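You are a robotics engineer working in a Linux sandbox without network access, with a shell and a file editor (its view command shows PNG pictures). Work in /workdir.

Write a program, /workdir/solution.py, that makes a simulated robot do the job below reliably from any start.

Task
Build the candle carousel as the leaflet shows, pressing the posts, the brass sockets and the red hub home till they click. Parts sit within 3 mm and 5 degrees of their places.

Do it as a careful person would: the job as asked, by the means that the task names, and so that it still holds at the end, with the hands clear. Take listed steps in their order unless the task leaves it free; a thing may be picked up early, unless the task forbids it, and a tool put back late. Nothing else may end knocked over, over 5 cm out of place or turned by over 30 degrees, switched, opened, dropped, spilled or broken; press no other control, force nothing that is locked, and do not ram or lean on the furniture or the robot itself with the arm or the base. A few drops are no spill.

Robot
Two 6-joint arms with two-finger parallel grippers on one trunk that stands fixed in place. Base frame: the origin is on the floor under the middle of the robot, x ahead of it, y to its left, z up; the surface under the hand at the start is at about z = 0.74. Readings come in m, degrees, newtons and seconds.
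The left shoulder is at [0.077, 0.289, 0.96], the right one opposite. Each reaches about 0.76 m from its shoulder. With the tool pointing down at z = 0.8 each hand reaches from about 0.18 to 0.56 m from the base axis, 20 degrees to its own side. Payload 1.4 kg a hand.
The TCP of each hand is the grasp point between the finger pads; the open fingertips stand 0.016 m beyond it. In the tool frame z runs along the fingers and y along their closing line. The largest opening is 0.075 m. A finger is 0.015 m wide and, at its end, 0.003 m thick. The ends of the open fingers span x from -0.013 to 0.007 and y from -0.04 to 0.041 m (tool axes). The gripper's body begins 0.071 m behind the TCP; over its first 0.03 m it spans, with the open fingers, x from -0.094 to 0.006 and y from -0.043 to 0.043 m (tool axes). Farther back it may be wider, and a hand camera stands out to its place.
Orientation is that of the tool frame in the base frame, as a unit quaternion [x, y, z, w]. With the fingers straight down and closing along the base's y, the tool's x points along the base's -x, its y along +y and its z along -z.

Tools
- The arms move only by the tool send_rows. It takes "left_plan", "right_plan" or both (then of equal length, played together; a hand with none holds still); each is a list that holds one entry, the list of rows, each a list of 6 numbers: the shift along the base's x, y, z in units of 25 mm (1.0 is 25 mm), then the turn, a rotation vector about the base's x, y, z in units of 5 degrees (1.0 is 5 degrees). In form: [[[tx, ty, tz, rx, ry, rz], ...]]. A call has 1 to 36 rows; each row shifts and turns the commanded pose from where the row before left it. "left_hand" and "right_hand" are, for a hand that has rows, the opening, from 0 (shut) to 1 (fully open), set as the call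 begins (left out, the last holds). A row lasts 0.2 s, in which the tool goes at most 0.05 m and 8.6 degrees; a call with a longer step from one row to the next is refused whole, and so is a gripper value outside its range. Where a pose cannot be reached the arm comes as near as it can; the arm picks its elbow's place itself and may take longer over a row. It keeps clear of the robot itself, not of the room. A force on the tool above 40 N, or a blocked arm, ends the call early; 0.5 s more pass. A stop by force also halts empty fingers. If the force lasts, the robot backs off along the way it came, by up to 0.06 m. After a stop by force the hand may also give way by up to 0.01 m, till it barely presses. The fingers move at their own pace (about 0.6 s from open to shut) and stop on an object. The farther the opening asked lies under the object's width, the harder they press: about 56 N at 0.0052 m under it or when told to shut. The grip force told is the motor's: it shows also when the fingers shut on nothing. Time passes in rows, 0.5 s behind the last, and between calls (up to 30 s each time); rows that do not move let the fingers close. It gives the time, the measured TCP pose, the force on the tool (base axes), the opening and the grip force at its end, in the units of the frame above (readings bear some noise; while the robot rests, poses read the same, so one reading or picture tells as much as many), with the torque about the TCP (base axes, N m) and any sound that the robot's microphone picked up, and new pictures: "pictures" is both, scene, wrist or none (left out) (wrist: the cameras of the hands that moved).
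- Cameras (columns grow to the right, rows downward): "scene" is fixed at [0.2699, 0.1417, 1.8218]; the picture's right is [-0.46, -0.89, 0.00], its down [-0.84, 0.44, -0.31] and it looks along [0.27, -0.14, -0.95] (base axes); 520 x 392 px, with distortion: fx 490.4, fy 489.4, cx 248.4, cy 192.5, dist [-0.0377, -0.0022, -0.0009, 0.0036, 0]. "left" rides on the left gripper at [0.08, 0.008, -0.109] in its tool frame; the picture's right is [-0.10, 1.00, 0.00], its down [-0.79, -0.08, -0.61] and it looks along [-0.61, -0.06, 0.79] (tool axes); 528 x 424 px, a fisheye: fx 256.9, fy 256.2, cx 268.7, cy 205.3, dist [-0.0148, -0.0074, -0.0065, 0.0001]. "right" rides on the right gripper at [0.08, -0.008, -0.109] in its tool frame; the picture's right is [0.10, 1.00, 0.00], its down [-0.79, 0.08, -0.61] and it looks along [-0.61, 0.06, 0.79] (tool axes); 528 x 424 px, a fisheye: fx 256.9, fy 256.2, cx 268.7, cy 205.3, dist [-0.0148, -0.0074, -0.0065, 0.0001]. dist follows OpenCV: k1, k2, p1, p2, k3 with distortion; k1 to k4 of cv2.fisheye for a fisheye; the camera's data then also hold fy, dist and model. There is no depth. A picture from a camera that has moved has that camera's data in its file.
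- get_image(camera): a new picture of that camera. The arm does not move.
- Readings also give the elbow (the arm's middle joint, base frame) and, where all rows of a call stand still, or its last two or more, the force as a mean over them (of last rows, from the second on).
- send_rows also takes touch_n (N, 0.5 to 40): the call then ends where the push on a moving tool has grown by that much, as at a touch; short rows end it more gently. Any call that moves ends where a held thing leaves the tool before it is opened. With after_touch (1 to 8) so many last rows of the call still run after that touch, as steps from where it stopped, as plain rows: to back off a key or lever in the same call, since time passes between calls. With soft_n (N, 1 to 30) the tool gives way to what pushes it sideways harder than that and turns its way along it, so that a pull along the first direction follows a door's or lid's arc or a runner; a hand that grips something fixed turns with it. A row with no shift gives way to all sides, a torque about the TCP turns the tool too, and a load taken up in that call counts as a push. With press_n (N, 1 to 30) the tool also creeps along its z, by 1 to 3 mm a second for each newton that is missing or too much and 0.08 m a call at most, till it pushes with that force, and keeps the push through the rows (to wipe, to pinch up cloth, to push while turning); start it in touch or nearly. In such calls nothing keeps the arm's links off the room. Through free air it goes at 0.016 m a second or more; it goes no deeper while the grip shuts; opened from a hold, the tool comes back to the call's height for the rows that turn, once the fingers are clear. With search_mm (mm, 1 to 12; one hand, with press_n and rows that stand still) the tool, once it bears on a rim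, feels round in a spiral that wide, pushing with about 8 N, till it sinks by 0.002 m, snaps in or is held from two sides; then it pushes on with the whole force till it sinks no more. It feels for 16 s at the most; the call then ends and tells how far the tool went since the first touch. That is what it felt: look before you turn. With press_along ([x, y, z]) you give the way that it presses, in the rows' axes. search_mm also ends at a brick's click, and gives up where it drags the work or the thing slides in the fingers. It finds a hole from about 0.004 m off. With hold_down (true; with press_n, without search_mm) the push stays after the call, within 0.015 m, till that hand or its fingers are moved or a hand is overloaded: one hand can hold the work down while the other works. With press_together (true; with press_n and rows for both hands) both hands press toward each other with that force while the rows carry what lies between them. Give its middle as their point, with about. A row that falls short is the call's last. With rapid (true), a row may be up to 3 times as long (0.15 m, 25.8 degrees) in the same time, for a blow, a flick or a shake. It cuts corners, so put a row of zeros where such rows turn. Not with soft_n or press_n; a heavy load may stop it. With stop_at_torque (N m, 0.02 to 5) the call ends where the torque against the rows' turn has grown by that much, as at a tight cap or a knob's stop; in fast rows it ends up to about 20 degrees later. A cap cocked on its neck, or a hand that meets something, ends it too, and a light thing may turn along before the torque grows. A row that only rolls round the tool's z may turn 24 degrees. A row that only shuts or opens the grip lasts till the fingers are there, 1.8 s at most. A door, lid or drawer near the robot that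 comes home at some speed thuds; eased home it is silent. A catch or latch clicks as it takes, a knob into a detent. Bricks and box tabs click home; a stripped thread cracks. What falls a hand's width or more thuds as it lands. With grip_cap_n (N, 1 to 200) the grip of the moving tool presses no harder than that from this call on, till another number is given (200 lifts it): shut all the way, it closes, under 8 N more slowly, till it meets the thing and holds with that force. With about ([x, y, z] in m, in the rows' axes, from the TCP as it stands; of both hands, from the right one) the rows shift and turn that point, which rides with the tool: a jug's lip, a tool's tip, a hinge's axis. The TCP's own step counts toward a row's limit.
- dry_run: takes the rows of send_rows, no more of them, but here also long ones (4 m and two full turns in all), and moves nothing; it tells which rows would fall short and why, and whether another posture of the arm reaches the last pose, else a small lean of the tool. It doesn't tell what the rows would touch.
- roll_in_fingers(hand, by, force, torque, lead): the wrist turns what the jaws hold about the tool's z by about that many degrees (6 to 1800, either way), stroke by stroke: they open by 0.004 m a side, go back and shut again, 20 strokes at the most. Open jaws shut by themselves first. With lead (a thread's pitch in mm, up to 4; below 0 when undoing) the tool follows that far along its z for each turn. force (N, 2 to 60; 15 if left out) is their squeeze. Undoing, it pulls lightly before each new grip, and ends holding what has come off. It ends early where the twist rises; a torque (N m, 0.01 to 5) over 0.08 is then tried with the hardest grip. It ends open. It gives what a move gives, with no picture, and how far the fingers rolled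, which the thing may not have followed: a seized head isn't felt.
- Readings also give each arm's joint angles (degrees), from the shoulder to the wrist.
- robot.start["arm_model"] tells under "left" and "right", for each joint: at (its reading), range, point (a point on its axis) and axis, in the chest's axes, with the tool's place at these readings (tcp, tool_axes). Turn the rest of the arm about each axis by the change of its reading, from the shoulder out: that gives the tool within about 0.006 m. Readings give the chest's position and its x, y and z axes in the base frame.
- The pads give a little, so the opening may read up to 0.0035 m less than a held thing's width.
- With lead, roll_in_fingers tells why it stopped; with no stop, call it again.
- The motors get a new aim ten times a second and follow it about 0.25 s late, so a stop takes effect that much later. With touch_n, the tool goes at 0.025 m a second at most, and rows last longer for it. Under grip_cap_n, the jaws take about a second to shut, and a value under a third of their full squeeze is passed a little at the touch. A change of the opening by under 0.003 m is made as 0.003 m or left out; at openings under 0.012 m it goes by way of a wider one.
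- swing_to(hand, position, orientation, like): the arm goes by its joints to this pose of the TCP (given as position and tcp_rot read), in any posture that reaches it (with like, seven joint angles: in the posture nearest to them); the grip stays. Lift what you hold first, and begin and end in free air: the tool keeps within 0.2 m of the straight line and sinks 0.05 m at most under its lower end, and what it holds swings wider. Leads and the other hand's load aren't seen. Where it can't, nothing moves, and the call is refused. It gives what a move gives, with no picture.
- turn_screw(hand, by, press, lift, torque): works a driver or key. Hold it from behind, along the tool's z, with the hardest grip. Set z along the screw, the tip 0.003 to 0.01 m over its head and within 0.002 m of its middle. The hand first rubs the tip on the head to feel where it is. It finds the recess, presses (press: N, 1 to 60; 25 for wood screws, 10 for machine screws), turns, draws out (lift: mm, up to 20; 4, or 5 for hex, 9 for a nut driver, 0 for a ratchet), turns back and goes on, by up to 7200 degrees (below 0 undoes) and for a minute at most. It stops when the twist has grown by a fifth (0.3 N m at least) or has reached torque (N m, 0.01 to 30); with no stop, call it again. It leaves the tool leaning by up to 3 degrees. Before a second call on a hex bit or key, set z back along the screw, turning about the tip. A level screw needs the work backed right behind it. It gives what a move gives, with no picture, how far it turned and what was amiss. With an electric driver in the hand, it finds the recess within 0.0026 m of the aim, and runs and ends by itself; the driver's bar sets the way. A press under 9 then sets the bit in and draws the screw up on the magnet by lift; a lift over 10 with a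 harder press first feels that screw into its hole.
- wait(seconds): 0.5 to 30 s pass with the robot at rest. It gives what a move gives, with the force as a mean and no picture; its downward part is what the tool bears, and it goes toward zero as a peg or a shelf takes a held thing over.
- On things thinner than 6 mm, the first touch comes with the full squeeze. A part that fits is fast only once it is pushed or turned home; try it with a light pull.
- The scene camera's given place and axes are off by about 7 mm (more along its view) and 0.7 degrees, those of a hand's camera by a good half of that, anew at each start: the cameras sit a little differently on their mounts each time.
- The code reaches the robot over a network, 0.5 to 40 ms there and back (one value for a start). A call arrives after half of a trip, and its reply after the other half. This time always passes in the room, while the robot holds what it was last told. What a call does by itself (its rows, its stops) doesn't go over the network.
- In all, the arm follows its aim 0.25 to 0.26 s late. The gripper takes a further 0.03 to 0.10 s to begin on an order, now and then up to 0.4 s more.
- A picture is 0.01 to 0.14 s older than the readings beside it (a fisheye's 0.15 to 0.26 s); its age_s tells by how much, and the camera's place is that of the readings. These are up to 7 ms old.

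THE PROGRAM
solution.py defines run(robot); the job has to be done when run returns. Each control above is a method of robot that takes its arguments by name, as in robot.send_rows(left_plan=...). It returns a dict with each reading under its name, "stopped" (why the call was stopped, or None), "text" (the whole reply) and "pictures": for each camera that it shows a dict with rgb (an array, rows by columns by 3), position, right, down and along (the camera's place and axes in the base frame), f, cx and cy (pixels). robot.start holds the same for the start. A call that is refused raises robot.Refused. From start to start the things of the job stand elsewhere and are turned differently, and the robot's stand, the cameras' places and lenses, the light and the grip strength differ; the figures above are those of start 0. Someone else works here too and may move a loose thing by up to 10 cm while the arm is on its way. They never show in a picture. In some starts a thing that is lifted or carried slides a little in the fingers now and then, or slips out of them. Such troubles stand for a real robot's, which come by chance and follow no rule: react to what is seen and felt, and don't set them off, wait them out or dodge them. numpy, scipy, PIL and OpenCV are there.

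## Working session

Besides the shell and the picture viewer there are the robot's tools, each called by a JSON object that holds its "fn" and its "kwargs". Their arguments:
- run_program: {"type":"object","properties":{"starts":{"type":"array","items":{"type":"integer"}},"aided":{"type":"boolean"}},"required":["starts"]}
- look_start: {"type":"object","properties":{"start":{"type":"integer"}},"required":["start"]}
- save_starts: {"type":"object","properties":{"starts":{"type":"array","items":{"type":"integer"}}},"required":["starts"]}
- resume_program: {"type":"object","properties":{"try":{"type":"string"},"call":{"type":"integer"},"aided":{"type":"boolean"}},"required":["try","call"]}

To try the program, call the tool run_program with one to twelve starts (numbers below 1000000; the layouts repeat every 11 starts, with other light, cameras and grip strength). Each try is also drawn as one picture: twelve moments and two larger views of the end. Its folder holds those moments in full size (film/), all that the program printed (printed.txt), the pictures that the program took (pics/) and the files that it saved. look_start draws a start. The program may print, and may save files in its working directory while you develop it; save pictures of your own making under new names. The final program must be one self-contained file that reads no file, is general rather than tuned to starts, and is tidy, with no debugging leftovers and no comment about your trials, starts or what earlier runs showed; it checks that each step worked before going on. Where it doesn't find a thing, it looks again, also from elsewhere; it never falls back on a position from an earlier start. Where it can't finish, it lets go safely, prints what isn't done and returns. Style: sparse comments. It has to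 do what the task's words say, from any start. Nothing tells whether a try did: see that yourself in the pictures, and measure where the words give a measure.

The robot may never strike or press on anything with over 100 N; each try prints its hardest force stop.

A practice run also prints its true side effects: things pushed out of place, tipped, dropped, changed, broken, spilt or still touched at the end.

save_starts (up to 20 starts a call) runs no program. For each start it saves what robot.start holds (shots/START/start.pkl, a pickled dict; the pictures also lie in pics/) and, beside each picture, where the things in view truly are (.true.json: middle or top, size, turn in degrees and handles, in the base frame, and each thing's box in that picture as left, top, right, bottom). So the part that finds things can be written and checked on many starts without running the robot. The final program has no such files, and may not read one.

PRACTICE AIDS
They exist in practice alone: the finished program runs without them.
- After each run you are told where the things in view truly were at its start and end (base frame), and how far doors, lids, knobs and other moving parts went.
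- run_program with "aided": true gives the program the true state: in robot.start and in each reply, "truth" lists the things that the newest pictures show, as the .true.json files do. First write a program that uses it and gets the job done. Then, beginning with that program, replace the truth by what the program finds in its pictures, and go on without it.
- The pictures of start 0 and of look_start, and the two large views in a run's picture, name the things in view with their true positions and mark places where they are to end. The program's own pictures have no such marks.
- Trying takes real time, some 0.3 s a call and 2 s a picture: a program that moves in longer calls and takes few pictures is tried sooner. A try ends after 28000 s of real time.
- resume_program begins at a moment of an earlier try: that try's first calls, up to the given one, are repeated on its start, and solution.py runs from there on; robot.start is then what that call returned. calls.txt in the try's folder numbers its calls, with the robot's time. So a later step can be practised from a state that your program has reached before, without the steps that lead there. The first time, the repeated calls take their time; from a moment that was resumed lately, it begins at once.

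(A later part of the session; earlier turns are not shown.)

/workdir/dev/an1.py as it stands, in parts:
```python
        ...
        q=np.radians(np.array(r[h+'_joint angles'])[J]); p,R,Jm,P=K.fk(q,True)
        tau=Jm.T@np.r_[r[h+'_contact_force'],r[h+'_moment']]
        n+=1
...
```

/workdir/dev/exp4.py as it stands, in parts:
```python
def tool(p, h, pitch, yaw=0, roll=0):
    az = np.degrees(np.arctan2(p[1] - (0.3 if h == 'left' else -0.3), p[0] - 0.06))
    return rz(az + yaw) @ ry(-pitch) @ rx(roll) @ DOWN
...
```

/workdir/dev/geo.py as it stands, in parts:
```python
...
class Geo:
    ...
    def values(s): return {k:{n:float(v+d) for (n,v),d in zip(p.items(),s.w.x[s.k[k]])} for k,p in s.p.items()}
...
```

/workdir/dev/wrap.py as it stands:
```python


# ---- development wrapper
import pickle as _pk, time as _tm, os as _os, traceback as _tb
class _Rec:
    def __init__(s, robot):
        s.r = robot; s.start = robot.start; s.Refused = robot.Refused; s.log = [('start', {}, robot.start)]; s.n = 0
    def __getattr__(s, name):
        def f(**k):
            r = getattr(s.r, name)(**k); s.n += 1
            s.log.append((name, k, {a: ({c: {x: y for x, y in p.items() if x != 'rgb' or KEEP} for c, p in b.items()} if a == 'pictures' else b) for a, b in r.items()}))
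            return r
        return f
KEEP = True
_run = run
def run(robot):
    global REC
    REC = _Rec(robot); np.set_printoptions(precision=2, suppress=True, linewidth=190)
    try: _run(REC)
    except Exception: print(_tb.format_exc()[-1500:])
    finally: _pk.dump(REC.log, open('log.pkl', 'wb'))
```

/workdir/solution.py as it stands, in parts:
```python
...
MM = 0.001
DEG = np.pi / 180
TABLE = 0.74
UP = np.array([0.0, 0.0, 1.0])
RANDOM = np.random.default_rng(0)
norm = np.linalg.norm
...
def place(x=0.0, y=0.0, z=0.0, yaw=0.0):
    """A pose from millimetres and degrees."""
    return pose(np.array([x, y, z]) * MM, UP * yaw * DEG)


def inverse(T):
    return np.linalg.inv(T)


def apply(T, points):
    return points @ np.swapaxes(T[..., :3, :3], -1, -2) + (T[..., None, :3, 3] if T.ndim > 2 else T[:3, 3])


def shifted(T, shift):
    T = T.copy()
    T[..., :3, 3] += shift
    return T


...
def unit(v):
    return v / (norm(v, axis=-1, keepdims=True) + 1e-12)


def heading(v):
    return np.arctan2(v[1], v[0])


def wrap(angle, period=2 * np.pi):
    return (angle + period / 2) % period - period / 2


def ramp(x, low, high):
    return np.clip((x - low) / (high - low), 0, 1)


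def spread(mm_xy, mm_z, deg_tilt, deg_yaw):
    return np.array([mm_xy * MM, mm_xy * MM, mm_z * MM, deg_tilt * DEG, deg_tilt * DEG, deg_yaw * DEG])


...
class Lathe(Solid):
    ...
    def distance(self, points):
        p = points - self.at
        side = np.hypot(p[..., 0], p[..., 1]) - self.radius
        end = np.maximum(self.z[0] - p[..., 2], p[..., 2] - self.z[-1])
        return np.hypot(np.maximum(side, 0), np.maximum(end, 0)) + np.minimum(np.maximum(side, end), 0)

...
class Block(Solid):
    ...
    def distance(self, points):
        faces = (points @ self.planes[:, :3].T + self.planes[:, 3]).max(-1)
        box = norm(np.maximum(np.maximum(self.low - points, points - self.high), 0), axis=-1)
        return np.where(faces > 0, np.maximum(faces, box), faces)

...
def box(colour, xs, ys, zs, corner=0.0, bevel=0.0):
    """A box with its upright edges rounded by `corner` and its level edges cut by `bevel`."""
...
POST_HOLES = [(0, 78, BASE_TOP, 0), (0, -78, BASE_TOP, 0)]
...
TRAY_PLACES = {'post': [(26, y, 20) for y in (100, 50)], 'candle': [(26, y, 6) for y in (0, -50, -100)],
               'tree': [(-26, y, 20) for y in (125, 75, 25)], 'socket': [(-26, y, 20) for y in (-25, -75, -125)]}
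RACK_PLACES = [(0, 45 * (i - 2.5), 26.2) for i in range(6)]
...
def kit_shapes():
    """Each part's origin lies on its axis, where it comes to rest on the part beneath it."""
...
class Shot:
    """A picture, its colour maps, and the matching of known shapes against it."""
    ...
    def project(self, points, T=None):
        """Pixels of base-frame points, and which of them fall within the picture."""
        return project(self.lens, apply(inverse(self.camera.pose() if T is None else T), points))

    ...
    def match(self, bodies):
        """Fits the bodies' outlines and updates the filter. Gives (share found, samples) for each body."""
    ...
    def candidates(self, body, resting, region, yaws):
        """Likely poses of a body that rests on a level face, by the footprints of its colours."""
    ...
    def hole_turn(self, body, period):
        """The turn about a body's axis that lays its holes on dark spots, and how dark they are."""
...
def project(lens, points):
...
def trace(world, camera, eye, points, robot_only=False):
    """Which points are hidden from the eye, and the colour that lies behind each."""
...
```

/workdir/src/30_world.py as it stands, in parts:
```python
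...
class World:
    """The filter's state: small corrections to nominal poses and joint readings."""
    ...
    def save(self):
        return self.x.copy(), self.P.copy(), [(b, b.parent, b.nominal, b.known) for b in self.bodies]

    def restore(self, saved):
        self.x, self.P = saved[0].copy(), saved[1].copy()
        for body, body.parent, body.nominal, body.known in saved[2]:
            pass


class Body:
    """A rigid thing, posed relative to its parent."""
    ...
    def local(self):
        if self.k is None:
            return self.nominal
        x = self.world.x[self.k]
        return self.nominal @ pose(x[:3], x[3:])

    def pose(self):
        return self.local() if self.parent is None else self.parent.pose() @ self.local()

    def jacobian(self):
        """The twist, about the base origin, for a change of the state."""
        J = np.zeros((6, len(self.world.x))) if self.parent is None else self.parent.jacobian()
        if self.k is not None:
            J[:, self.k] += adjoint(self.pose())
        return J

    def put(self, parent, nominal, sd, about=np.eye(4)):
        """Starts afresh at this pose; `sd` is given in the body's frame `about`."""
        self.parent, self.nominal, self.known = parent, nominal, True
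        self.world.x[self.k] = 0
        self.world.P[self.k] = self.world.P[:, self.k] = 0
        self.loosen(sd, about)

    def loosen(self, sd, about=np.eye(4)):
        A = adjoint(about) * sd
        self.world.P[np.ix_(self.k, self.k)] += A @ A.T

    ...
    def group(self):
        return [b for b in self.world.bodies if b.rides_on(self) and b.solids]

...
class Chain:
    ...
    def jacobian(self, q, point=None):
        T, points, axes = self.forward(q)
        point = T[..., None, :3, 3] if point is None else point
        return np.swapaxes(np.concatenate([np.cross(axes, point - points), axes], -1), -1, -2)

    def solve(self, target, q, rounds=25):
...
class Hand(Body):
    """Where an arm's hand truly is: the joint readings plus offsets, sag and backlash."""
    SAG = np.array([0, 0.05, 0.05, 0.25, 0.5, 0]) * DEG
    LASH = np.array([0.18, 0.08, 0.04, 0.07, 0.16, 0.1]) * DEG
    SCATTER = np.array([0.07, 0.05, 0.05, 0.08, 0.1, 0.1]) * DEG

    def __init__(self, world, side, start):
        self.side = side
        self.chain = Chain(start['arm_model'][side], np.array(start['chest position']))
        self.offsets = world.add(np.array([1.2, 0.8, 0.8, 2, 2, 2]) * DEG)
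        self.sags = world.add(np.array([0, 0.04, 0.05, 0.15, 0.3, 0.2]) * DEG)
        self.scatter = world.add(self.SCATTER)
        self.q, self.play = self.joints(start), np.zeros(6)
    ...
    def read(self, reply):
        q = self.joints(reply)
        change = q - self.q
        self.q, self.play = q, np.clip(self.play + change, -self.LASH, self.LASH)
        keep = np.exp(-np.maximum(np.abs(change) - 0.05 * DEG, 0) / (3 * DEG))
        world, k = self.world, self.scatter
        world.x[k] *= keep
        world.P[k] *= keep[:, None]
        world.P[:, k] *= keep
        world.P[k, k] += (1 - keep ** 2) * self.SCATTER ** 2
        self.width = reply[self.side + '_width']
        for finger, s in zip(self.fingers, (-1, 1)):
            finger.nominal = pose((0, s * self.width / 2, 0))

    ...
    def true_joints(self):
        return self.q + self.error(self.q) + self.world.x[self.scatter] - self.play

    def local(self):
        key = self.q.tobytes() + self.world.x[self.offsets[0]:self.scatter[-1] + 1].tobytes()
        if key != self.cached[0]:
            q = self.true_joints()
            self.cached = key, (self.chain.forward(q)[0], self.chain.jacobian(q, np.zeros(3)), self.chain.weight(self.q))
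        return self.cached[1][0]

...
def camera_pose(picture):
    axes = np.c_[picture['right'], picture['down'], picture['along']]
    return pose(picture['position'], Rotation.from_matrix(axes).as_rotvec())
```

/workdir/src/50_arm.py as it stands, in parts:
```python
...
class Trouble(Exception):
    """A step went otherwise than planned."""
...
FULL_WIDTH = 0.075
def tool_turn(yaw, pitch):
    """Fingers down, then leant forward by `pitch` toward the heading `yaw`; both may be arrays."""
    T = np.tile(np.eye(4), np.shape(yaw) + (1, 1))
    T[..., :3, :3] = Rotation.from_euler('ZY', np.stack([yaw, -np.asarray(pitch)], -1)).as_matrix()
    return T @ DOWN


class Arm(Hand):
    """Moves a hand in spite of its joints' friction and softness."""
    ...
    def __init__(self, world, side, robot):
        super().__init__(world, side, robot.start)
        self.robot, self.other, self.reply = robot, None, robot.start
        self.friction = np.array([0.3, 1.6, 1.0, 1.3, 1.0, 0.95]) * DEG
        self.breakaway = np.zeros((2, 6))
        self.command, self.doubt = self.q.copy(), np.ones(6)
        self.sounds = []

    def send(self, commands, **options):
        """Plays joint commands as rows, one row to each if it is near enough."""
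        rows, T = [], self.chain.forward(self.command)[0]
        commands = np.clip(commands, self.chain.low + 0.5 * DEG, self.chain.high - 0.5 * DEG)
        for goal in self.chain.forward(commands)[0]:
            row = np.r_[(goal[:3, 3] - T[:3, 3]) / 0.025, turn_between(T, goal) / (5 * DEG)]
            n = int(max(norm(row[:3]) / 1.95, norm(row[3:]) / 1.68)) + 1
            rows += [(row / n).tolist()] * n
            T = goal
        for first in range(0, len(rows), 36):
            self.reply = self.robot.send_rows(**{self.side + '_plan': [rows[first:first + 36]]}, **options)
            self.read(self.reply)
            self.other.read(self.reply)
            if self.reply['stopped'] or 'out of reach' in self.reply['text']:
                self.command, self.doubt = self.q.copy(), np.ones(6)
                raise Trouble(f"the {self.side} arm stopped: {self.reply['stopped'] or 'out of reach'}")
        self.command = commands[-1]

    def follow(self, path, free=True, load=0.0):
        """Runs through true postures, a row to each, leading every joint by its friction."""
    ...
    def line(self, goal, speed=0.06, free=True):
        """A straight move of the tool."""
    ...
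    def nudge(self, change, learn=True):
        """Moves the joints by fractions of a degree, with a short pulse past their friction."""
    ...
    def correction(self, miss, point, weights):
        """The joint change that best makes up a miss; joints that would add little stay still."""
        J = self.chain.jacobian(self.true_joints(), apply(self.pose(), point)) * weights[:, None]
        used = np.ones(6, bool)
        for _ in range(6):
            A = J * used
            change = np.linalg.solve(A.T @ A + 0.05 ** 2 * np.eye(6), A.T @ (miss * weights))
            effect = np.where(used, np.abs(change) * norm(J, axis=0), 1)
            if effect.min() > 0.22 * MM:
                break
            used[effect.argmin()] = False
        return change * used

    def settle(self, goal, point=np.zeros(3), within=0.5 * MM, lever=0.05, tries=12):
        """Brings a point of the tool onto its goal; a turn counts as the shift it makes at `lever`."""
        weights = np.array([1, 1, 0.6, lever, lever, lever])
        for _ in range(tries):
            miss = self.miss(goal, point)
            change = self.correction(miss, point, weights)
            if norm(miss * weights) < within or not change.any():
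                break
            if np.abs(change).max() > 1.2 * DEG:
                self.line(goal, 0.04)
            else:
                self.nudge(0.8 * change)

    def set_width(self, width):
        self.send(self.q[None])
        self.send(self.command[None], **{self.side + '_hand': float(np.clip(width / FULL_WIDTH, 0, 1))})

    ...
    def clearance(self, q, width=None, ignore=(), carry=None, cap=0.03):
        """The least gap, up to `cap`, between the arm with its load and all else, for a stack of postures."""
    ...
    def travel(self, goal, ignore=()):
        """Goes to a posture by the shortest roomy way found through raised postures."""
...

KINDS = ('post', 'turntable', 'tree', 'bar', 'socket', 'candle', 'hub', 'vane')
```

```bash
cd /workdir; export OMP_NUM_THREADS=1
python3 - <<'E'
s=open('src/30_world.py').read()
s=s.replace("LASH = np.array([0.18, 0.08, 0.04, 0.07, 0.16, 0.1]) * DEG","LASH = np.array([0.1, 0, 0, 0.02, 0.06, 0.05]) * DEG")
s=s.replace("SCATTER = np.array([0.07, 0.05, 0.05, 0.08, 0.1, 0.1]) * DEG","SCATTER = np.array([0.14, 0.07, 0.06, 0.09, 0.13, 0.12]) * DEG\n    MEMORY = np.array([0.3, 3, 3, 3, 1.5, 1.5]) * DEG")
s=s.replace("keep = np.exp(-np.maximum(np.abs(change) - 0.05 * DEG, 0) / (3 * DEG))","keep = np.exp(-(np.abs(change) + 0.05 * np.abs(change).max()) / self.MEMORY)")
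open('src/30_world.py','w').write(s)
s=open('src/50_arm.py').read()
s=s.replace("""        used = np.ones(6, bool)
        for _ in range(6):""","""        used = np.arange(6) > 0  # the shoulder's swivel has too much play for fine moves
        for _ in range(5):""")
s=s.replace("""            if np.abs(change).max() > 1.2 * DEG:
                self.line(goal, 0.04)""","""            if np.abs(change).max() > 1.2 * DEG or norm(miss[3:]) > 2.5 * DEG:
                self.line(goal, 0.04)""")
s=s.replace("""            self.other.read(self.reply)
""","""            self.other.read(self.reply)
            self.clicked |= 'click' in self.reply['text']
""").replace("        self.sounds = []\n","        self.clicked = False\n")
s=s.replace("""    def set_width(""","""    def push(self, goal, point, force):
        \"\"\"Heads for the goal while bearing down with `force` at a point of the tool.\"\"\"
        q = self.chain.solve(goal, self.true_joints())[0]
        torque = -force * self.chain.jacobian(q, apply(goal, point))[2]
        load = torque * (1 / self.STIFFNESS + self.SAG)
        self.follow(np.array([q, q]), free=False, load=np.array([[0.5], [1], ]) * (load - self.load) + self.load)
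        self.load = load
        return torque

    def set_width(""")
s=s.replace("        self.clicked = False\n","        self.clicked, self.load = False, np.zeros(6)\n")
open('src/50_arm.py','w').write(s)
E
cat > src/60_job.py <<'E'
# ---------------------------------------------------------------- the job

class Kind:
    """How a part is gripped and fitted; lengths in mm along the part's axis."""

    def __init__(self, side, width, grips, tip, depth, press=0, turns=None, lever=50):
        self.side, self.width, self.grips, self.tip, self.depth = side, width * MM, grips, tip * MM, depth * MM
        self.press, self.turns, self.lever = press, turns, lever * MM


KINDS = {
    'post': Kind('right', 15, [(0, 0, z, 0) for z in (60, 75, 90)], -12, 12, press=32),
    'turntable': Kind('left', 7, [(0, 0, z, 0) for z in (80, 95, 110)], 0, 24),
    'tree': Kind('right', 23.8, [(0, 0, 13, 0)], -6, 6, lever=25),
    'bar': Kind('right', 26, [(0, y, 11.5, 90) for y in (-30, -15)], 0, 44, turns=(0, 180), lever=78),
    'socket': Kind('right', 20.8, [(0, 0, 15, 0)], -10, 10, press=32, lever=25),
    'candle': Kind('right', 14, [(0, 0, z, 0) for z in (40, 50)], 0, 14, lever=25),
    'hub': Kind('left', 58, [(0, 0, 13, 0)], 0, 16, press=32, lever=25),
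    'vane': Kind('left', 10, [(x, 0, 12, 0) for x in (8, 14)], -17, 17, turns=(0,), lever=25),
}
PAD = np.array([0, 0, 7 * MM])
WORK_AREA = {'base': (0.3, 0.66, -0.22, 0.14), 'tray': (0.4, 0.7, -0.52, -0.18), 'rack': (0.18, 0.55, 0.08, 0.42),
             'turntable': (0.38, 0.72, 0.0, 0.36), 'hub': (0.36, 0.7, 0.12, 0.47), 'bar': (0.24, 0.56, -0.48, -0.1)}
SEARCH_TURNS = {'tray': np.arange(-42, 43, 3), 'rack': np.arange(-51, 52, 3), 'bar': np.arange(-90, 90, 5)}
HOLE_PERIOD = {'base': 360, 'turntable': 120, 'hub': 60}
SEATED = spread(0.3, 0.4, 0.5, 0)


def note(*words):
    pass


class Job:
    def __init__(self, robot):
        self.robot, world, shapes = robot, World(), kit_shapes()
        self.world = world
        self.arms = {side: Arm(world, side, robot) for side in ('left', 'right')}
        self.arms['left'].other, self.arms['right'].other = self.arms['right'], self.arms['left']
        scene = Body(world, 'camera', (), None, camera_pose(robot.start['pictures']['scene']), spread(6, 10, 0.7, 0.7))
        self.cameras = {'scene': scene, **{side: arm.camera for side, arm in self.arms.items()}}
        self.table = Body(world, 'table', (), None, pose((0.5, 0, TABLE)), spread(0, 1.5, 0.1, 0))
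        self.fence = Body(world, 'fence', [box(None, (700, 900), (-700, 600), (740, 1020)),
                                           box(None, (400, 900), (-900, -545), (740, 835))])
        self.things = {kind: Body(world, kind, shapes[kind], self.table, sd=np.zeros(6)) for kind in WORK_AREA}
        for thing in self.things.values():
            thing.known = False
        self.base, self.turntable, self.hub = (self.things[k] for k in ('base', 'turntable', 'hub'))
        self.stock = {kind: [Body(world, kind, shapes[kind], self.things['tray'], place(*p), spread(0.4, 0.3, 0.7, 0))
                             for p in places] for kind, places in TRAY_PLACES.items()}
        self.stock['vane'] = [Body(world, 'vane', shapes['vane'], self.things['rack'], place(*p) @ pose(turn=(0, 2 * DEG, 0)),
                                   spread(0.4, 0.3, 0.7, 1)) for p in RACK_PLACES]

    # -------------------------------------------------------- looking

    def shot(self, name):
        return Shot(self.cameras[name], self.robot.get_image(camera=name)['pictures'][name])

    def fit(self, shot, bodies):
        """Matches a group. Gives the share of each outline found, or nothing if the group is out of view."""
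        saved, shares = self.world.save(), {}
        while bodies:
            result = shot.match(bodies)
            shares.update({b: share for b, (share, count) in zip(bodies, result) if count > 12})
            total = sum(count for _, count in result)
            bad = [b for b in bodies if shares.get(b, 1) < 0.5]
            note('fit', shot, bodies, result)
            if total > 20 and not bad and shot.surprise < 9:
                return shares
            self.world.restore(saved)
            if total <= 20:
                return {b: s for b, s in shares.items() if b not in bodies}
            if not bad or sum(share * count for share, count in result) < 0.5 * total:
                break
            bodies = [b for b in bodies if b not in bad]
        return {b: min(share, 0.49) for b, share in shares.items()}

    def track(self, shot, thing):
        """Follows a thing on the table, also if it was moved. True if seen, False if gone, None if out of view."""
        shares = self.fit(shot, thing.group())
        self.shares.update(shares)
        if not shares or max(shares.values()) >= 0.5:
            return True if shares else None
        x, y = thing.pose()[:2, 3]
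        return self.find(shot, thing, (x - 0.14, x + 0.14, y - 0.14, y + 0.14))

    def find(self, shot, thing, region):
        saved = self.world.save()
        for score, T in shot.candidates(thing, pose(UP * TABLE), region, SEARCH_TURNS.get(thing.kind, [0])):
            if score < 0.35:
                break
            if thing.known and thing.kind in HOLE_PERIOD:
                T[:3, :3] = thing.pose()[:3, :3]
            thing.put(self.table, self.level(T), spread(6, 0.2, 0.1, 4))
            if thing.kind in HOLE_PERIOD:
                shot.match([thing])
                turn, dark = shot.hole_turn(thing, HOLE_PERIOD[thing.kind])
                T = thing.pose() @ place(yaw=turn)
                self.world.restore(saved)
                note('holes', thing.kind, turn, dark)
                if dark < 0.45:
                    continue
                thing.put(self.table, self.level(T), spread(6, 0.2, 0.1, 4))
            shares = self.fit(shot, thing.group())
            note('find', thing.kind, score, T[:3, 3], list(shares.values()))
            if shares.get(thing, 0) > 0.6:
                self.shares.update(shares)
                return True
            self.world.restore(saved)
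        return False

    def level(self, T):
        """The pose on the table, in the table's frame, that lies under T."""
        T = inverse(self.table.pose()) @ T
        return pose((*T[:2, 3], 0), UP * heading(T[:3, 0]))

    def root(self, body):
        while body.parent is not self.table and body.parent not in self.arms.values():
            body = body.parent
        return body

    def look(self, name, *wanted):
        """Takes a picture and matches the wanted bodies in it; `shares` then tells how well each was seen."""
        shot, self.shares = self.shot(name), {}
        for root in dict.fromkeys(self.root(b) for b in wanted):
            if root.parent is self.table:
                if self.track(shot, root) is False:
                    raise Trouble(f'the {root.kind} is not where it was')
            else:
                self.shares.update(self.fit(shot, [root]))
        return shot

    def survey(self):
        """Looks over the table from above until all that stands on it is known."""
        views = [('right', 0.33, -0.25, 10, 25), ('left', 0.33, 0.25, -10, 25), ('right', 0.43, -0.36, -10, 25),
                 ('left', 0.43, 0.27, 10, 25), ('right', 0.40, -0.13, 40, 15), ('left', 0.40, 0.14, -40, 15),
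                 ('right', 0.28, -0.36, -25, 5), ('left', 0.27, 0.32, 25, 5)]
        for i, (side, x, y, yaw, pitch) in enumerate(views):
            arm = self.arms[side]
            if i == 0:
                self.park(arm.other)
            arm.travel(arm.posture(shifted(tool_turn(yaw * DEG, pitch * DEG), (x, y, 0.96)))[0])
            shot, self.shares = self.shot(side), {}
            things = [t for t in self.things.values() if t.parent is self.table]
            for thing in sorted(things, key=lambda t: not t.known):
                if thing.known:
                    self.track(shot, thing)
                elif np.mean(WORK_AREA[thing.kind][2:]) * y > -0.02:
                    self.find(shot, thing, WORK_AREA[thing.kind])
            if i in (4, 5):
                self.park(arm)
            if i >= 5 and all(t.known for t in things):
                return
        raise Trouble('not found: ' + ', '.join(t.kind for t in self.things.values() if not t.known))

    def park(self, arm):
        way = 1 if arm.side == 'left' else -1
        q = arm.posture(shifted(tool_turn(way * 0.5, 0.1), (0.24, way * 0.43, 0.98)))[0]
        if np.abs(q - arm.true_joints()).max() > 0.1:
            arm.travel(q)

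    def watch(self, arm, marks, keep_clear):
        """Sets the idle arm's camera to see the marks across the working camera's line of sight."""
        n, middle = 1500, marks.mean(0)
        bearing = heading(middle - arm.chain.points[0])
        T = tool_turn(bearing + RANDOM.uniform(-1.3, 1.3, n), RANDOM.uniform(0.1, 1.35, n))
        ray = unit(np.c_[RANDOM.uniform(-0.55, 0.1, n), RANDOM.uniform(-0.9, 0.9, n), np.ones(n)])
        mount, away = arm.camera.local()[:3, 3], RANDOM.uniform(0.15, 0.32, n)
        T[:, :3, 3] = middle - (T[:, :3, :3] @ (mount + ray * away[:, None])[..., None])[..., 0]
        sight = (T[:, :3, :3] @ ray[..., None])[..., 0]
        across = norm(np.cross(sight, unit(middle - arm.other.camera.pose()[:3, 3])), axis=1)
        merit = across * ramp(-sight[:, 2], 0.05, 0.3) * ramp(-sight[:, 2], 0.95, 0.5) / (away + 0.1)
        seen = project(self.robot.start['pictures'][arm.side], apply(inverse(T @ arm.camera.local()), marks))
        merit *= seen[1].all(1) * (seen[0][..., 1].min(1) > 25)
        order = np.argsort(-merit)[:500]
        q, room = arm.posture(T[order])
        order, q = order[room > 6 * DEG][:150], q[room > 6 * DEG][:150]
        free = arm.clearance(q, FULL_WIDTH, cap=0.04) > keep_clear
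        best = 0, None
        arm.known = False
        for i, posture in list(zip(order[free], q[free]))[:40]:
            hidden = trace(self.world, arm.other.camera, apply(T[i], mount), marks)[0]
            best = max(best, (merit[i] * (1 - hidden.mean()) ** 2, posture), key=lambda b: b[0])
        arm.known = True
        note('watch', best[0], free.sum())
        if best[1] is None:
            return False
        arm.travel(best[1])
        return True

    # -------------------------------------------------------- planning

    def grips(self, kind):
        """Tool poses in the part's frame, and how much each is preferred."""
        options = [(place(*at) @ tool_turn(0.0, pitch * DEG) @ pose(-PAD), -0.05 * abs(pitch - 38) - 0.5 * i)
                   for i, at in enumerate(KINDS[kind].grips) for pitch in range(20, 66, 7)]
        return np.array([g for g, _ in options]), np.array([p for _, p in options]) * MM

    def rate(self, arm, part, at, grips, ignore, rise, press=False):
        """For each grip, the best of the part's equal turns at a pose: its merit and the part's pose."""
        kind = KINDS[part.kind]
        bearing = heading(at[:3, 3] - arm.chain.points[0]) - heading(at[:3, 0])
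        turns = np.array(kind.turns or bearing / DEG + np.arange(-60, 61, 12))
        spots = np.array([at @ place(yaw=t) for t in turns])
        tools = spots[None] @ grips[:, None]
        q, room = arm.posture(tools.reshape(-1, 4, 4))
        high, high_room = arm.posture(shifted(tools.reshape(-1, 4, 4), UP * rise))
        room = np.minimum(room, high_room)
        if press:
            room = np.minimum(room, 72 * DEG - q[:, 3])
        merit, k = np.full(len(q), -1.0), np.flatnonzero(room > 3 * DEG)
        if len(k):
            width = min(kind.width + 0.014, FULL_WIDTH)
            gaps = [arm.clearance(q[k] + (high[k] - q[k]) * t, width, [part, self.fence, *ignore], cap=0.016) for t in (0, 0.5, 1)]
            merit[k] = (np.min(gaps, 0) + 0.3 * np.mean(gaps, 0) - 0.01 * ramp(room[k], 20 * DEG, 3 * DEG)
                        - 0.003 * np.abs(q[k, 4] - np.pi / 2))
        merit = merit.reshape(len(grips), -1)
        outer = [s.distance(apply(inverse(grips), np.vstack([p.balls[:, :3] for p in part.solids if p.hides]))).min(1)
                 for s in arm.solids]
        return np.minimum(merit.max(1), np.min(outer, 0) + 0.005), spots[merit.argmax(1)]

    def plan(self, arm, part, host, seat):
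        kind = KINDS[part.kind]
        grips, liking = self.grips(part.kind)
        taking, spots = self.rate(arm, part, part.pose(), grips, [part.parent], 0.03)
        fitting, seats = self.rate(arm, part, host.pose() @ seat, grips, [], kind.depth + 0.015, kind.press > 0)
        i = (np.minimum(taking, fitting) + 0.2 * (taking + fitting) + liking).argmax()
        note('plan', part.kind, i, taking * 1000, fitting * 1000)
        turn = inverse(part.pose()) @ spots[i]
        return min(taking[i], fitting[i]), turn @ grips[i], inverse(host.pose()) @ seats[i] @ inverse(turn)

    # -------------------------------------------------------- handling

    def approach(self, arm, T, ignore=()):
        q, room = arm.posture(T)
        if room < 0:
            raise Trouble(f'the {arm.side} arm cannot reach that far')
        arm.travel(q, ignore)

    def take(self, arm, part, grip):
        kind, home = KINDS[part.kind], part.parent
        arm.set_width(min(kind.width + 0.024, FULL_WIDTH))
        self.approach(arm, shifted(part.pose() @ grip, UP * 0.035 - 0.02 * (part.pose() @ grip)[:3, 2]))
        self.look(arm.side, part)
        arm.line(shifted(part.pose() @ grip, UP * 0.02))
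        self.look(arm.side, part)
        arm.line(shifted(part.pose() @ grip, UP * 0.004), 0.04)
        self.look(arm.side, part)
        arm.settle(part.pose() @ grip, PAD, 0.8 * MM)
        self.look(arm.side, part)
        note('grip miss', arm.miss(part.pose() @ grip, PAD) * 1000)
        arm.set_width(0)
        note('width', arm.width, arm.reply[arm.side + '_grasp_force'])
        if abs(arm.width - kind.width) > 4 * MM:
            raise Trouble(f'the {part.kind} was not gripped')
        held = inverse(arm.pose()) @ part.pose()
        about = inverse(held) @ pose(PAD)
        part.put(arm, held, np.array([1, 1, 1, 0, 0, 0]) * MM + np.array([0, 0, 0, 1, 1.5, 1]) * DEG, about)
        if home is not self.table:
            home.loosen(spread(2, 0, 0, 1))
        arm.line(shifted(arm.pose(), UP * 0.03), 0.04, free=False)
        self.look(arm.side, part)
        note('in hand', self.world.x[part.k] * [1e3, 1e3, 1e3, 57, 57, 57])

    def insert(self, arm, part, host, seat):
        kind = KINDS[part.kind]

        def goal(height):
            return shifted(host.pose() @ seat, UP * height) @ inverse(part.local())

        def tip():
            return apply(part.local(), UP * kind.tip)

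        def look():
            self.look(arm.side, host, part)
            if watched:
                self.look(arm.other.side, host, part)

        self.approach(arm, goal(kind.depth + 0.02))
        self.look(arm.side, host, part)
        arm.line(goal(kind.depth + 0.012))
        mouth = apply(host.pose() @ seat, UP * (kind.tip + kind.depth))
        watched = self.watch(arm.other, mouth + np.array([(0, 0, 2), (0, 0, 6), (12, 0, 8), (-12, 0, 8), (0, 12, 8), (0, -12, 8)]) * MM, 0.03)
        look()
        for height in (5, 3, 2.5, 2.5):
            arm.settle(goal(kind.depth + height * MM), tip(), 0.4 * MM, kind.lever)
            look()
            miss = arm.miss(goal(kind.depth), tip())
            note('hover', miss * [1e3, 1e3, 1e3, 57, 57, 57])
            if height < 5 and norm(miss[:2]) < 0.5 * MM:
                break
        weights = np.array([1, 1, 0.7, 0.03, 0.03, kind.lever])
        for _ in range(14):
            miss = arm.miss(goal(kind.depth), tip())
            note('peck', miss * [1e3, 1e3, 1e3, 57, 57, 57])
            if miss[2] > 3.5 * MM:
                break
            miss[2] = -1.3 * MM
            arm.nudge(arm.correction(miss * [0.8, 0.8, 1, 0.5, 0.5, 0.5], tip(), weights), learn=False)
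        host_root = self.root(host)
        host_root.loosen(spread(1.5, 0, 0, 1))
        part.loosen(spread(0.5, 0.5, 1, 0))
        look()
        note('entered', arm.miss(goal(kind.depth), tip()) * [1e3, 1e3, 1e3, 57, 57, 57], self.world.x[part.k] * [1e3, 1e3, 1e3, 57, 57, 57])
        arm.clicked, force, last = False, 0, 1
        for _ in range(24):
            height = -arm.miss(goal(0), tip())[2]
            note('push', force, arm.miss(goal(0), tip()) * [1e3, 1e3, 1e3, 57, 57, 57], arm.reply[arm.side + '_contact_force'], arm.clicked)
            if last - height < 1.5 * MM:
                force += 3
            if arm.clicked or force > max(kind.press, 6):
                break
            last = height
            arm.push(goal(max(height - 4 * MM, 0)), tip(), force)
        arm.push(goal(0), tip(), 0)
        host_root.loosen(spread(2, 0, 0, 1))
        part.loosen(spread(1, 2, 2, 0))
        look()
        note('seated', arm.miss(goal(0), tip()) * [1e3, 1e3, 1e3, 57, 57, 57], self.world.x[part.k] * [1e3, 1e3, 1e3, 57, 57, 57])
        arm.set_width(min(kind.width + 0.014, FULL_WIDTH))
        part.put(host, seat, spread(0.7, 3, 2, 5 if part.kind in ('turntable', 'hub', 'vane') else 0))
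        host_root.loosen(spread(1.5, 0, 0, 1))
        arm.line(shifted(arm.pose(), UP * 0.03), 0.05)
        look()
        note('placed', self.world.x[part.k] * [1e3, 1e3, 1e3, 57, 57, 57], self.shares.get(part))
        self.park(arm.other)

    def fit_part(self, part, host, seat):
        arm = self.arms[KINDS[part.kind].side]
        self.park(arm.other)
        merit, grip, seat = self.plan(arm, part, host, seat)
        self.take(arm, part, grip)
        self.insert(arm, part, host, seat)

    def build(self):
        self.survey()
        for part, hole in zip(self.stock['post'], POST_HOLES):
            self.fit_part(part, self.base, place(*hole))
        self.fit_part(self.turntable, self.base, place(z=26))


def run(robot):
    Job(robot).build()
E
python3 - <<'E'
s=open('/workdir/src/50_arm.py').read()
s=s.replace("KINDS = ('post', 'turntable', 'tree', 'bar', 'socket', 'candle', 'hub', 'vane')\n\n\n","")
open('/workdir/src/50_arm.py','w').write(s)
s=open('/workdir/dev/wrap.py').read()
s=s.replace("KEEP = True\n",'''KEEP = False
_LOG = []; _SNAP = []
def _f(v):
    if isinstance(v, (float, np.floating)): return '%.3g' % v
    if isinstance(v, (list, tuple)): return '[' + ' '.join(_f(a) for a in v) + ']'
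    if isinstance(v, np.ndarray): return '[' + ' '.join('%.1f' % a if abs(v).max() > 1.5 else '%.2f' % a for a in v.ravel()) + ']'
    return str(v)
def note(*w):
    if w[0] == 'fit':
        _, shot, bodies, res = w
        if sum(c for s, c in res) < 1: return
        cam = shot.camera.parent.side if shot.camera.parent else 'scene'
        w = ['  fit', cam, ' '.join('%s:%.2f/%d' % (b.kind[:4], s, c) for b, (s, c) in zip(bodies, res) if c > 0), 's%.1f' % getattr(shot, 'surprise', 0)]
        if hasattr(shot, 'last'):
            o, wt, seen, fit = shot.last; _SNAP.append((REC.n, cam, w[2], (o['uv'] + o['normal'] * fit[:, None]).astype('f4'), wt.astype('f2'), o['plain']))
    _LOG.append('%d %s' % (REC.n, ' '.join(_f(a) for a in w)))
_match = Shot.match
def _m(s, bodies):
    W = s.world
    _STATE.append((REC.n, W.bodies.index(s.camera), [W.bodies.index(b) for b in bodies], W.x.copy(), W.P.astype('f4') if len(_STATE) % 1 == 0 and FULL else None,
                   [(None if b.parent is None else W.bodies.index(b.parent), b.nominal, b.known) for b in W.bodies], [(b.q, b.play, b.width) for b in W.bodies if b.kind == 'hand'], s.camera.balance))
    return _match(s, bodies)
Shot.match = _m; _STATE = []; FULL = True
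''')
s=s.replace("    finally: _pk.dump(REC.log, open('log.pkl', 'wb'))","""    finally:
        _pk.dump(REC.log, open('log.pkl', 'wb')); _pk.dump(_SNAP, open('snap.pkl', 'wb')); _pk.dump(_STATE, open('state.pkl', 'wb'))
        open('notes.txt', 'w').write('\\n'.join(_LOG) + '\\n'); print('cpu %.0f' % _tm.process_time())""")
s=s.replace("            return r\n","            if r.get('stopped') or any(k not in _KEYS and not k.startswith(('left', 'right', 'chest')) for k in r): note('REPLY', r.get('stopped'), {k: v for k, v in r.items() if k not in _KEYS and not k.startswith(('left', 'right', 'chest'))})\n            return r\n").replace("class _Rec:","_KEYS = ('stopped', 'text', 'taken', 'truth', 'pictures', 'clock')\nclass _Rec:")
open('/workdir/dev/wrap.py','w').write(s)
E
cat > dev/mk.sh <<'E'
cd /workdir; cat src/[1-9]*.py $@ dev/wrap.py > solution.py; python3 -c "import solution"
E
sh dev/mk.sh; ls runs/010_start13/pics | head -4
```

```text
000_left.json
000_left.png
000_right.json
000_right.png
```

{"fn": "run_program", "kwargs": {"starts": [0], "aided": true}}

```text
start 0: the program ran to its end; ended at 118 s after 69 calls; force stops 0; side effects: carousel post0 is still touched; picture: runs/011_start0/film.png
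truly, at the start (base frame, m): carousel base middle [0.484, -0.053, 0.765], turned -90.0 degrees; turntable middle [0.603, 0.161, 0.825], turned -97.0 degrees; fir tree middle [0.532, -0.232, 0.785], turned 1.0 degrees; small candle middle [0.586, -0.356, 0.782], turned 1.0 degrees; fir tree middle [0.533, -0.282, 0.785], turned 1.0 degrees; small candle middle [0.587, -0.406, 0.782], turned 1.0 degrees; fir tree middle [0.533, -0.332, 0.785], turned 1.0 degrees; small candle middle [0.587, -0.456, 0.782], turned 1.0 degrees; cross bar middle [0.385, -0.33, 0.746], turned -100.0 degrees; vane middle [0.473, 0.332, 0.766], turned -12.0 degrees; vane middle [0.463, 0.288, 0.766], turned -12.0 degrees; vane middle [0.453, 0.244, 0.766], turned -12.0 degrees; vane middle [0.444, 0.2, 0.766], turned -12.0 degrees; vane middle [0.434, 0.156, 0.766], turned -12.0 degrees; vane middle [0.424, 0.112, 0.766], turned -12.0 degrees; turned post middle [0.584, -0.256, 0.828], turned 1.0 degrees
truly, at the end (base frame, m): carousel base middle [0.484, -0.053, 0.765], turned -90.0 degrees; turntable middle [0.603, 0.161, 0.825], turned -97.0 degrees; fir tree middle [0.532, -0.232, 0.785], turned 1.0 degrees; small candle middle [0.586, -0.356, 0.782], turned 1.0 degrees; fir tree middle [0.533, -0.282, 0.785], turned 1.0 degrees; small candle middle [0.587, -0.406, 0.782], turned 1.0 degrees; fir tree middle [0.533, -0.332, 0.785], turned 1.0 degrees; small candle middle [0.587, -0.456, 0.782], turned 1.0 degrees; cross bar middle [0.385, -0.33, 0.746], turned -100.0 degrees; vane middle [0.473, 0.332, 0.766], turned -12.0 degrees; vane middle [0.463, 0.288, 0.766], turned -12.0 degrees; vane middle [0.453, 0.244, 0.766], turned -12.0 degrees; vane middle [0.444, 0.2, 0.766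], turned -12.0 degrees; vane middle [0.434, 0.156, 0.766], turned -12.0 degrees; vane middle [0.424, 0.112, 0.766], turned -12.0 degrees; turned post middle [0.483, 0.025, 0.831], turned 33.0 degrees
Traceback (most recent call last):
  File "solution.py", line 1362, in run
    try: _run(REC)
         ~~~~^^^^^
  File "solution.py", line 1319, in run
    Job(robot).build()
    ~~~~~~~~~~~~~~~~^^
  File "solution.py", line 1314, in build
    self.fit_part(part, self.base, place(*hole))
    ~~~~~~~~~~~~~^^^^^^^^^^^^^^^^^^^^^^^^^^^^^^^
  File "solution.py", line 1309, in fit_part
    self.insert(arm, part, host, seat)
    ~~~~~~~~~~~^^^^^^^^^^^^^^^^^^^^^^^
  File "solution.py", line 1290, in insert
    arm.push(goal(max(height - 4 * MM, 0)), tip(), force)
    ~~~~~~~~^^^^^^^^^^^^^^^^^^^^^^^^^^^^^^^^^^^^^^^^^^^^^
  File "solution.py", line 883, in push
    self.follow(np.array([q, q]), free=False, load=np.array([[0.5], [1], ]) * (load - self.load) + self.load)
    ~~~~~~~~~~~^^^^^^^^^^^^^^^^^^^^^^^^^^^^^^^^^^^^^^^^^^^^^^^^^^^^^^^^^^^^^^^^^^^^^^^^^^^^^^^^^^^^^^^^^^^^^^
  File "solution.py", line 807, in follow
    self.send(np.vstack([commands, commands[-1]]))
    ~~~~~~~~~^^^^^^^^^^^^^^^^^^^^^^^^^^^^^^^^^^^^^
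  File "solution.py", line 797, in send
    raise Trouble(f"the {self.side} arm stopped: {self.reply['stopped'] or 'out of reach'}")
<run_path>.Trouble: the right arm stopped: stopped in row 3 (right hand): the arm was blocked; the commanded pose is now the measured one

cpu 17
```

```bash
cd /workdir; cut -c1-200 runs/$(ls runs | tail -1)/notes.txt | head -150
```

```text
3 holes base 0 0.65
3   fit right base:0.88/157 s3.3
3 find base 0.773 [0.49 -0.06 0.74] [0.876]
3   fit right tray:0.83/101 post:0.87/36 post:0.90/38 cand:0.92/19 cand:0.92/20 cand:0.87/18 tree:0.88/32 tree:0.90/29 tree:0.88/28 sock:0.84/18 sock:0.86/19 sock:0.79/19 s1.6
3 find tray 0.676 [0.56 -0.36 0.74] [0.834 0.865 0.905 0.916 0.918 0.875 0.883 0.904 0.875 0.842 0.859 0.789]
3   fit right bar:0.66/142 s1.3
3 find bar 0.933 [0.39 -0.33 0.74] [0.664]
5   fit left base:0.77/138 s2.1
5   fit left tray:0.69/44 post:0.88/36 post:0.89/33 cand:0.84/9 cand:0.92/10 cand:0.85/11 tree:0.70/18 tree:0.66/17 tree:0.59/16 sock:0.52/10 sock:0.48/8 sock:0.75/6 s0.9
5   fit left bar:0.71/34 s0.4
5   fit left rack:0.59/105 vane:0.88/44 vane:0.83/45 vane:0.88/45 vane:0.88/46 vane:0.86/46 vane:0.88/47 s1.7
5 find rack 0.769 [0.41 0.23 0.74] [0.591 0.876 0.826 0.877 0.88 0.863 0.877]
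5   fit left rack:0.37/105 vane:0.84/44 vane:0.88/45 vane:0.88/46 vane:0.86/46 vane:0.88/47 vane:0.01/44 s1.6
5   fit left vane:0.82/45 vane:0.88/45 vane:0.88/46 vane:0.86/46 vane:0.88/47 s1.5
5 find rack 0.546 [0.42 0.27 0.74] [0.37 0.824 0.877 0.88 0.863 0.877 0.0107]
5   fit left rack:0.35/105 vane:0.11/26 vane:0.88/45 vane:0.83/45 vane:0.88/45 vane:0.88/46 vane:0.86/46 s2.9
5   fit left vane:0.88/45 vane:0.83/45 vane:0.88/45 vane:0.88/46 vane:0.86/46 s1.8
5 find rack 0.519 [0.40 0.18 0.74] [0.348 0.107 0.879 0.828 0.877 0.88 0.864]
5 holes turntable -55 0.269
5 holes turntable -57 0.255
5 holes turntable -57 0.282
5 holes hub 2 0.807
5   fit left hub:0.86/74 s0.4
5 find hub 0.717 [0.61 0.32 0.74] [0.856]
7   fit right base:0.90/106 s2.1
7   fit right tray:0.86/103 post:0.86/45 post:0.90/46 cand:0.92/21 cand:0.92/21 cand:0.91/20 tree:0.91/26 tree:0.87/26 tree:0.89/30 sock:0.83/25 sock:0.84/22 sock:0.80/22 s2.7
7   fit right bar:0.87/106 s1.7
9   fit left base:0.84/100 s1.5
9   fit left tray:0.77/9 s0.3
9   fit left hub:0.90/102 s1.1
9   fit left rack:0.89/54 vane:0.86/56 vane:0.89/60 vane:0.89/61 vane:0.90/63 vane:0.88/62 vane:0.89/60 s2.1
9 find rack 0.632 [0.41 0.23 0.74] [0.888 0.862 0.888 0.887 0.895 0.881 0.885]
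9 holes turntable 55 0.34
9 holes turntable 52 0.67
9   fit left turn:0.82/131 s0.8
9 find turntable 0.482 [0.61 0.16 0.74] [0.815]
11   fit right base:0.89/179 s1.5
11   fit right tray:0.90/60 post:0.90/62 post:0.88/61 cand:0.87/20 tree:0.91/29 tree:0.86/33 tree:0.80/27 sock:0.92/2 s1.2
11   fit right rack:0.85/54 vane:0.84/29 vane:0.77/22 vane:0.74/18 vane:0.69/15 vane:0.70/13 vane:0.67/14 s1.8
11   fit right turn:0.80/105 s2.3
11   fit right bar:0.88/11 s0.2
14   fit left base:0.83/151 s2.1
14   fit left tray:0.79/10 s0.4
14   fit left rack:0.82/52 vane:0.82/60 vane:0.89/61 vane:0.90/62 vane:0.90/62 vane:0.88/57 vane:0.86/46 s1.8
14   fit left turn:0.82/148 s0.5
14   fit left hub:0.91/100 s0.2
14   fit left bar:0.64/53 s1.0
15 plan post 18 [0.8 5.0 10.5 17.0 18.5 18.9 18.9 12.0 12.9 19.2 18.8 18.7 19.5 20.1 17.9 18.8 19.4 19.7 20.8 20.7 20.8] [0.8 5.0 10.5 17.0 20.8 20.8 20.8 14.9 18.4 20.8 20.8 20.8 20.8 20.8 17.9 20.8 
20   fit right tray:0.90/34 post:0.84/122 post:0.85/114 cand:0.86/38 cand:0.90/36 cand:0.90/33 tree:0.90/46 tree:0.86/36 tree:0.84/34 sock:0.72/15 s3.6
22   fit right tray:0.88/30 post:0.78/126 post:0.81/114 cand:0.91/39 cand:0.86/40 cand:0.92/1 tree:0.86/42 tree:0.88/30 tree:0.81/29 s3.9
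24   fit right tray:0.85/26 post:0.71/125 post:0.81/98 cand:0.92/37 cand:0.85/41 tree:0.88/66 tree:0.88/53 tree:0.84/52 s2.9
27   fit right tray:0.82/31 post:0.73/126 post:0.72/90 cand:0.92/37 cand:0.86/45 cand:0.92/13 tree:0.89/83 tree:0.88/64 tree:0.82/60 sock:0.56/13 s2.9
27 grip miss [-0.5 0.2 0.3 -0.6 6.4 3.1]
29 width 0.0138 56.2
31   fit right post:0.74/97 s1.5
31 in hand [-2.0 -1.0 0.1 -0.7 1.6 -0.0]
34   fit right base:0.92/71 s1.8
34   fit right post:0.61/90 s0.7
35 watch 3.32 29
38   fit right base:0.92/71 s3.8
38   fit right post:0.62/94 s0.5
39   fit left base:0.62/156 s1.3
39   fit left post:0.80/81 s4.6
43   fit right base:0.89/84 s0.8
43   fit right post:0.61/85 s0.5
44   fit left base:0.60/157 s0.6
44   fit left post:0.83/75 s1.0
44 hover [-0.1 -0.0 -4.7 -0.0 0.2 0.0]
57   fit right base:0.86/88 s0.8
57   fit right post:0.47/85 s0.4
58   fit left base:0.58/150 s0.4
58   fit left post:0.81/75 s0.9
58 hover [-0.1 -0.1 -2.4 0.0 0.1 -0.0]
58 peck [-0.1 -0.1 -2.4 0.0 0.1 -0.0]
59 peck [-0.3 -0.0 2.0 0.1 -0.1 -0.0]
60 peck [-0.2 0.0 6.4 0.2 -0.3 -0.0]
61   fit right base:0.83/100 s0.6
61   fit right post:0.59/80 s0.8
62   fit left base:0.61/150 s0.5
62   fit left post:0.82/67 s1.0
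62 entered [-0.6 -0.3 6.1 0.2 -0.2 -0.1] [0.78 -0.62 0.15 -0.52 -0.67 0.10]
62 push 0 [-0.6 -0.3 -5.9 0.2 -0.2 -0.1] [0.6 1.3 -0.4] False
63 push 0 [-0.7 -0.4 -4.5 0.1 -0.0 -0.1] [3.1 2 0.8] False
64 push 3 [0.2 0.3 -1.6 0.2 -0.1 -0.1] [2 2.3 2] False
65 push 3 [0.2 0.3 -1.5 0.2 -0.1 -0.1] [0.8 1.3 2.3] False
66 push 6 [0.65 0.85 0.31 0.17 -0.01 -0.14] [-0.3 0.1 4.2] False
67 push 6 [0.64 0.85 0.31 0.17 -0.00 -0.14] [-0.9 -0.1 4.8] False
68 push 9 [1.2 1.5 1.2 0.3 -0.1 -0.2] [1.7 2.3 7] False
69 REPLY stopped in row 3 (right hand): the arm was blocked; the commanded pose is now the measured one {'stops so far': 1, 'stopped in row 3 (right hand)': 'the arm was blocked; the commanded pose is
```

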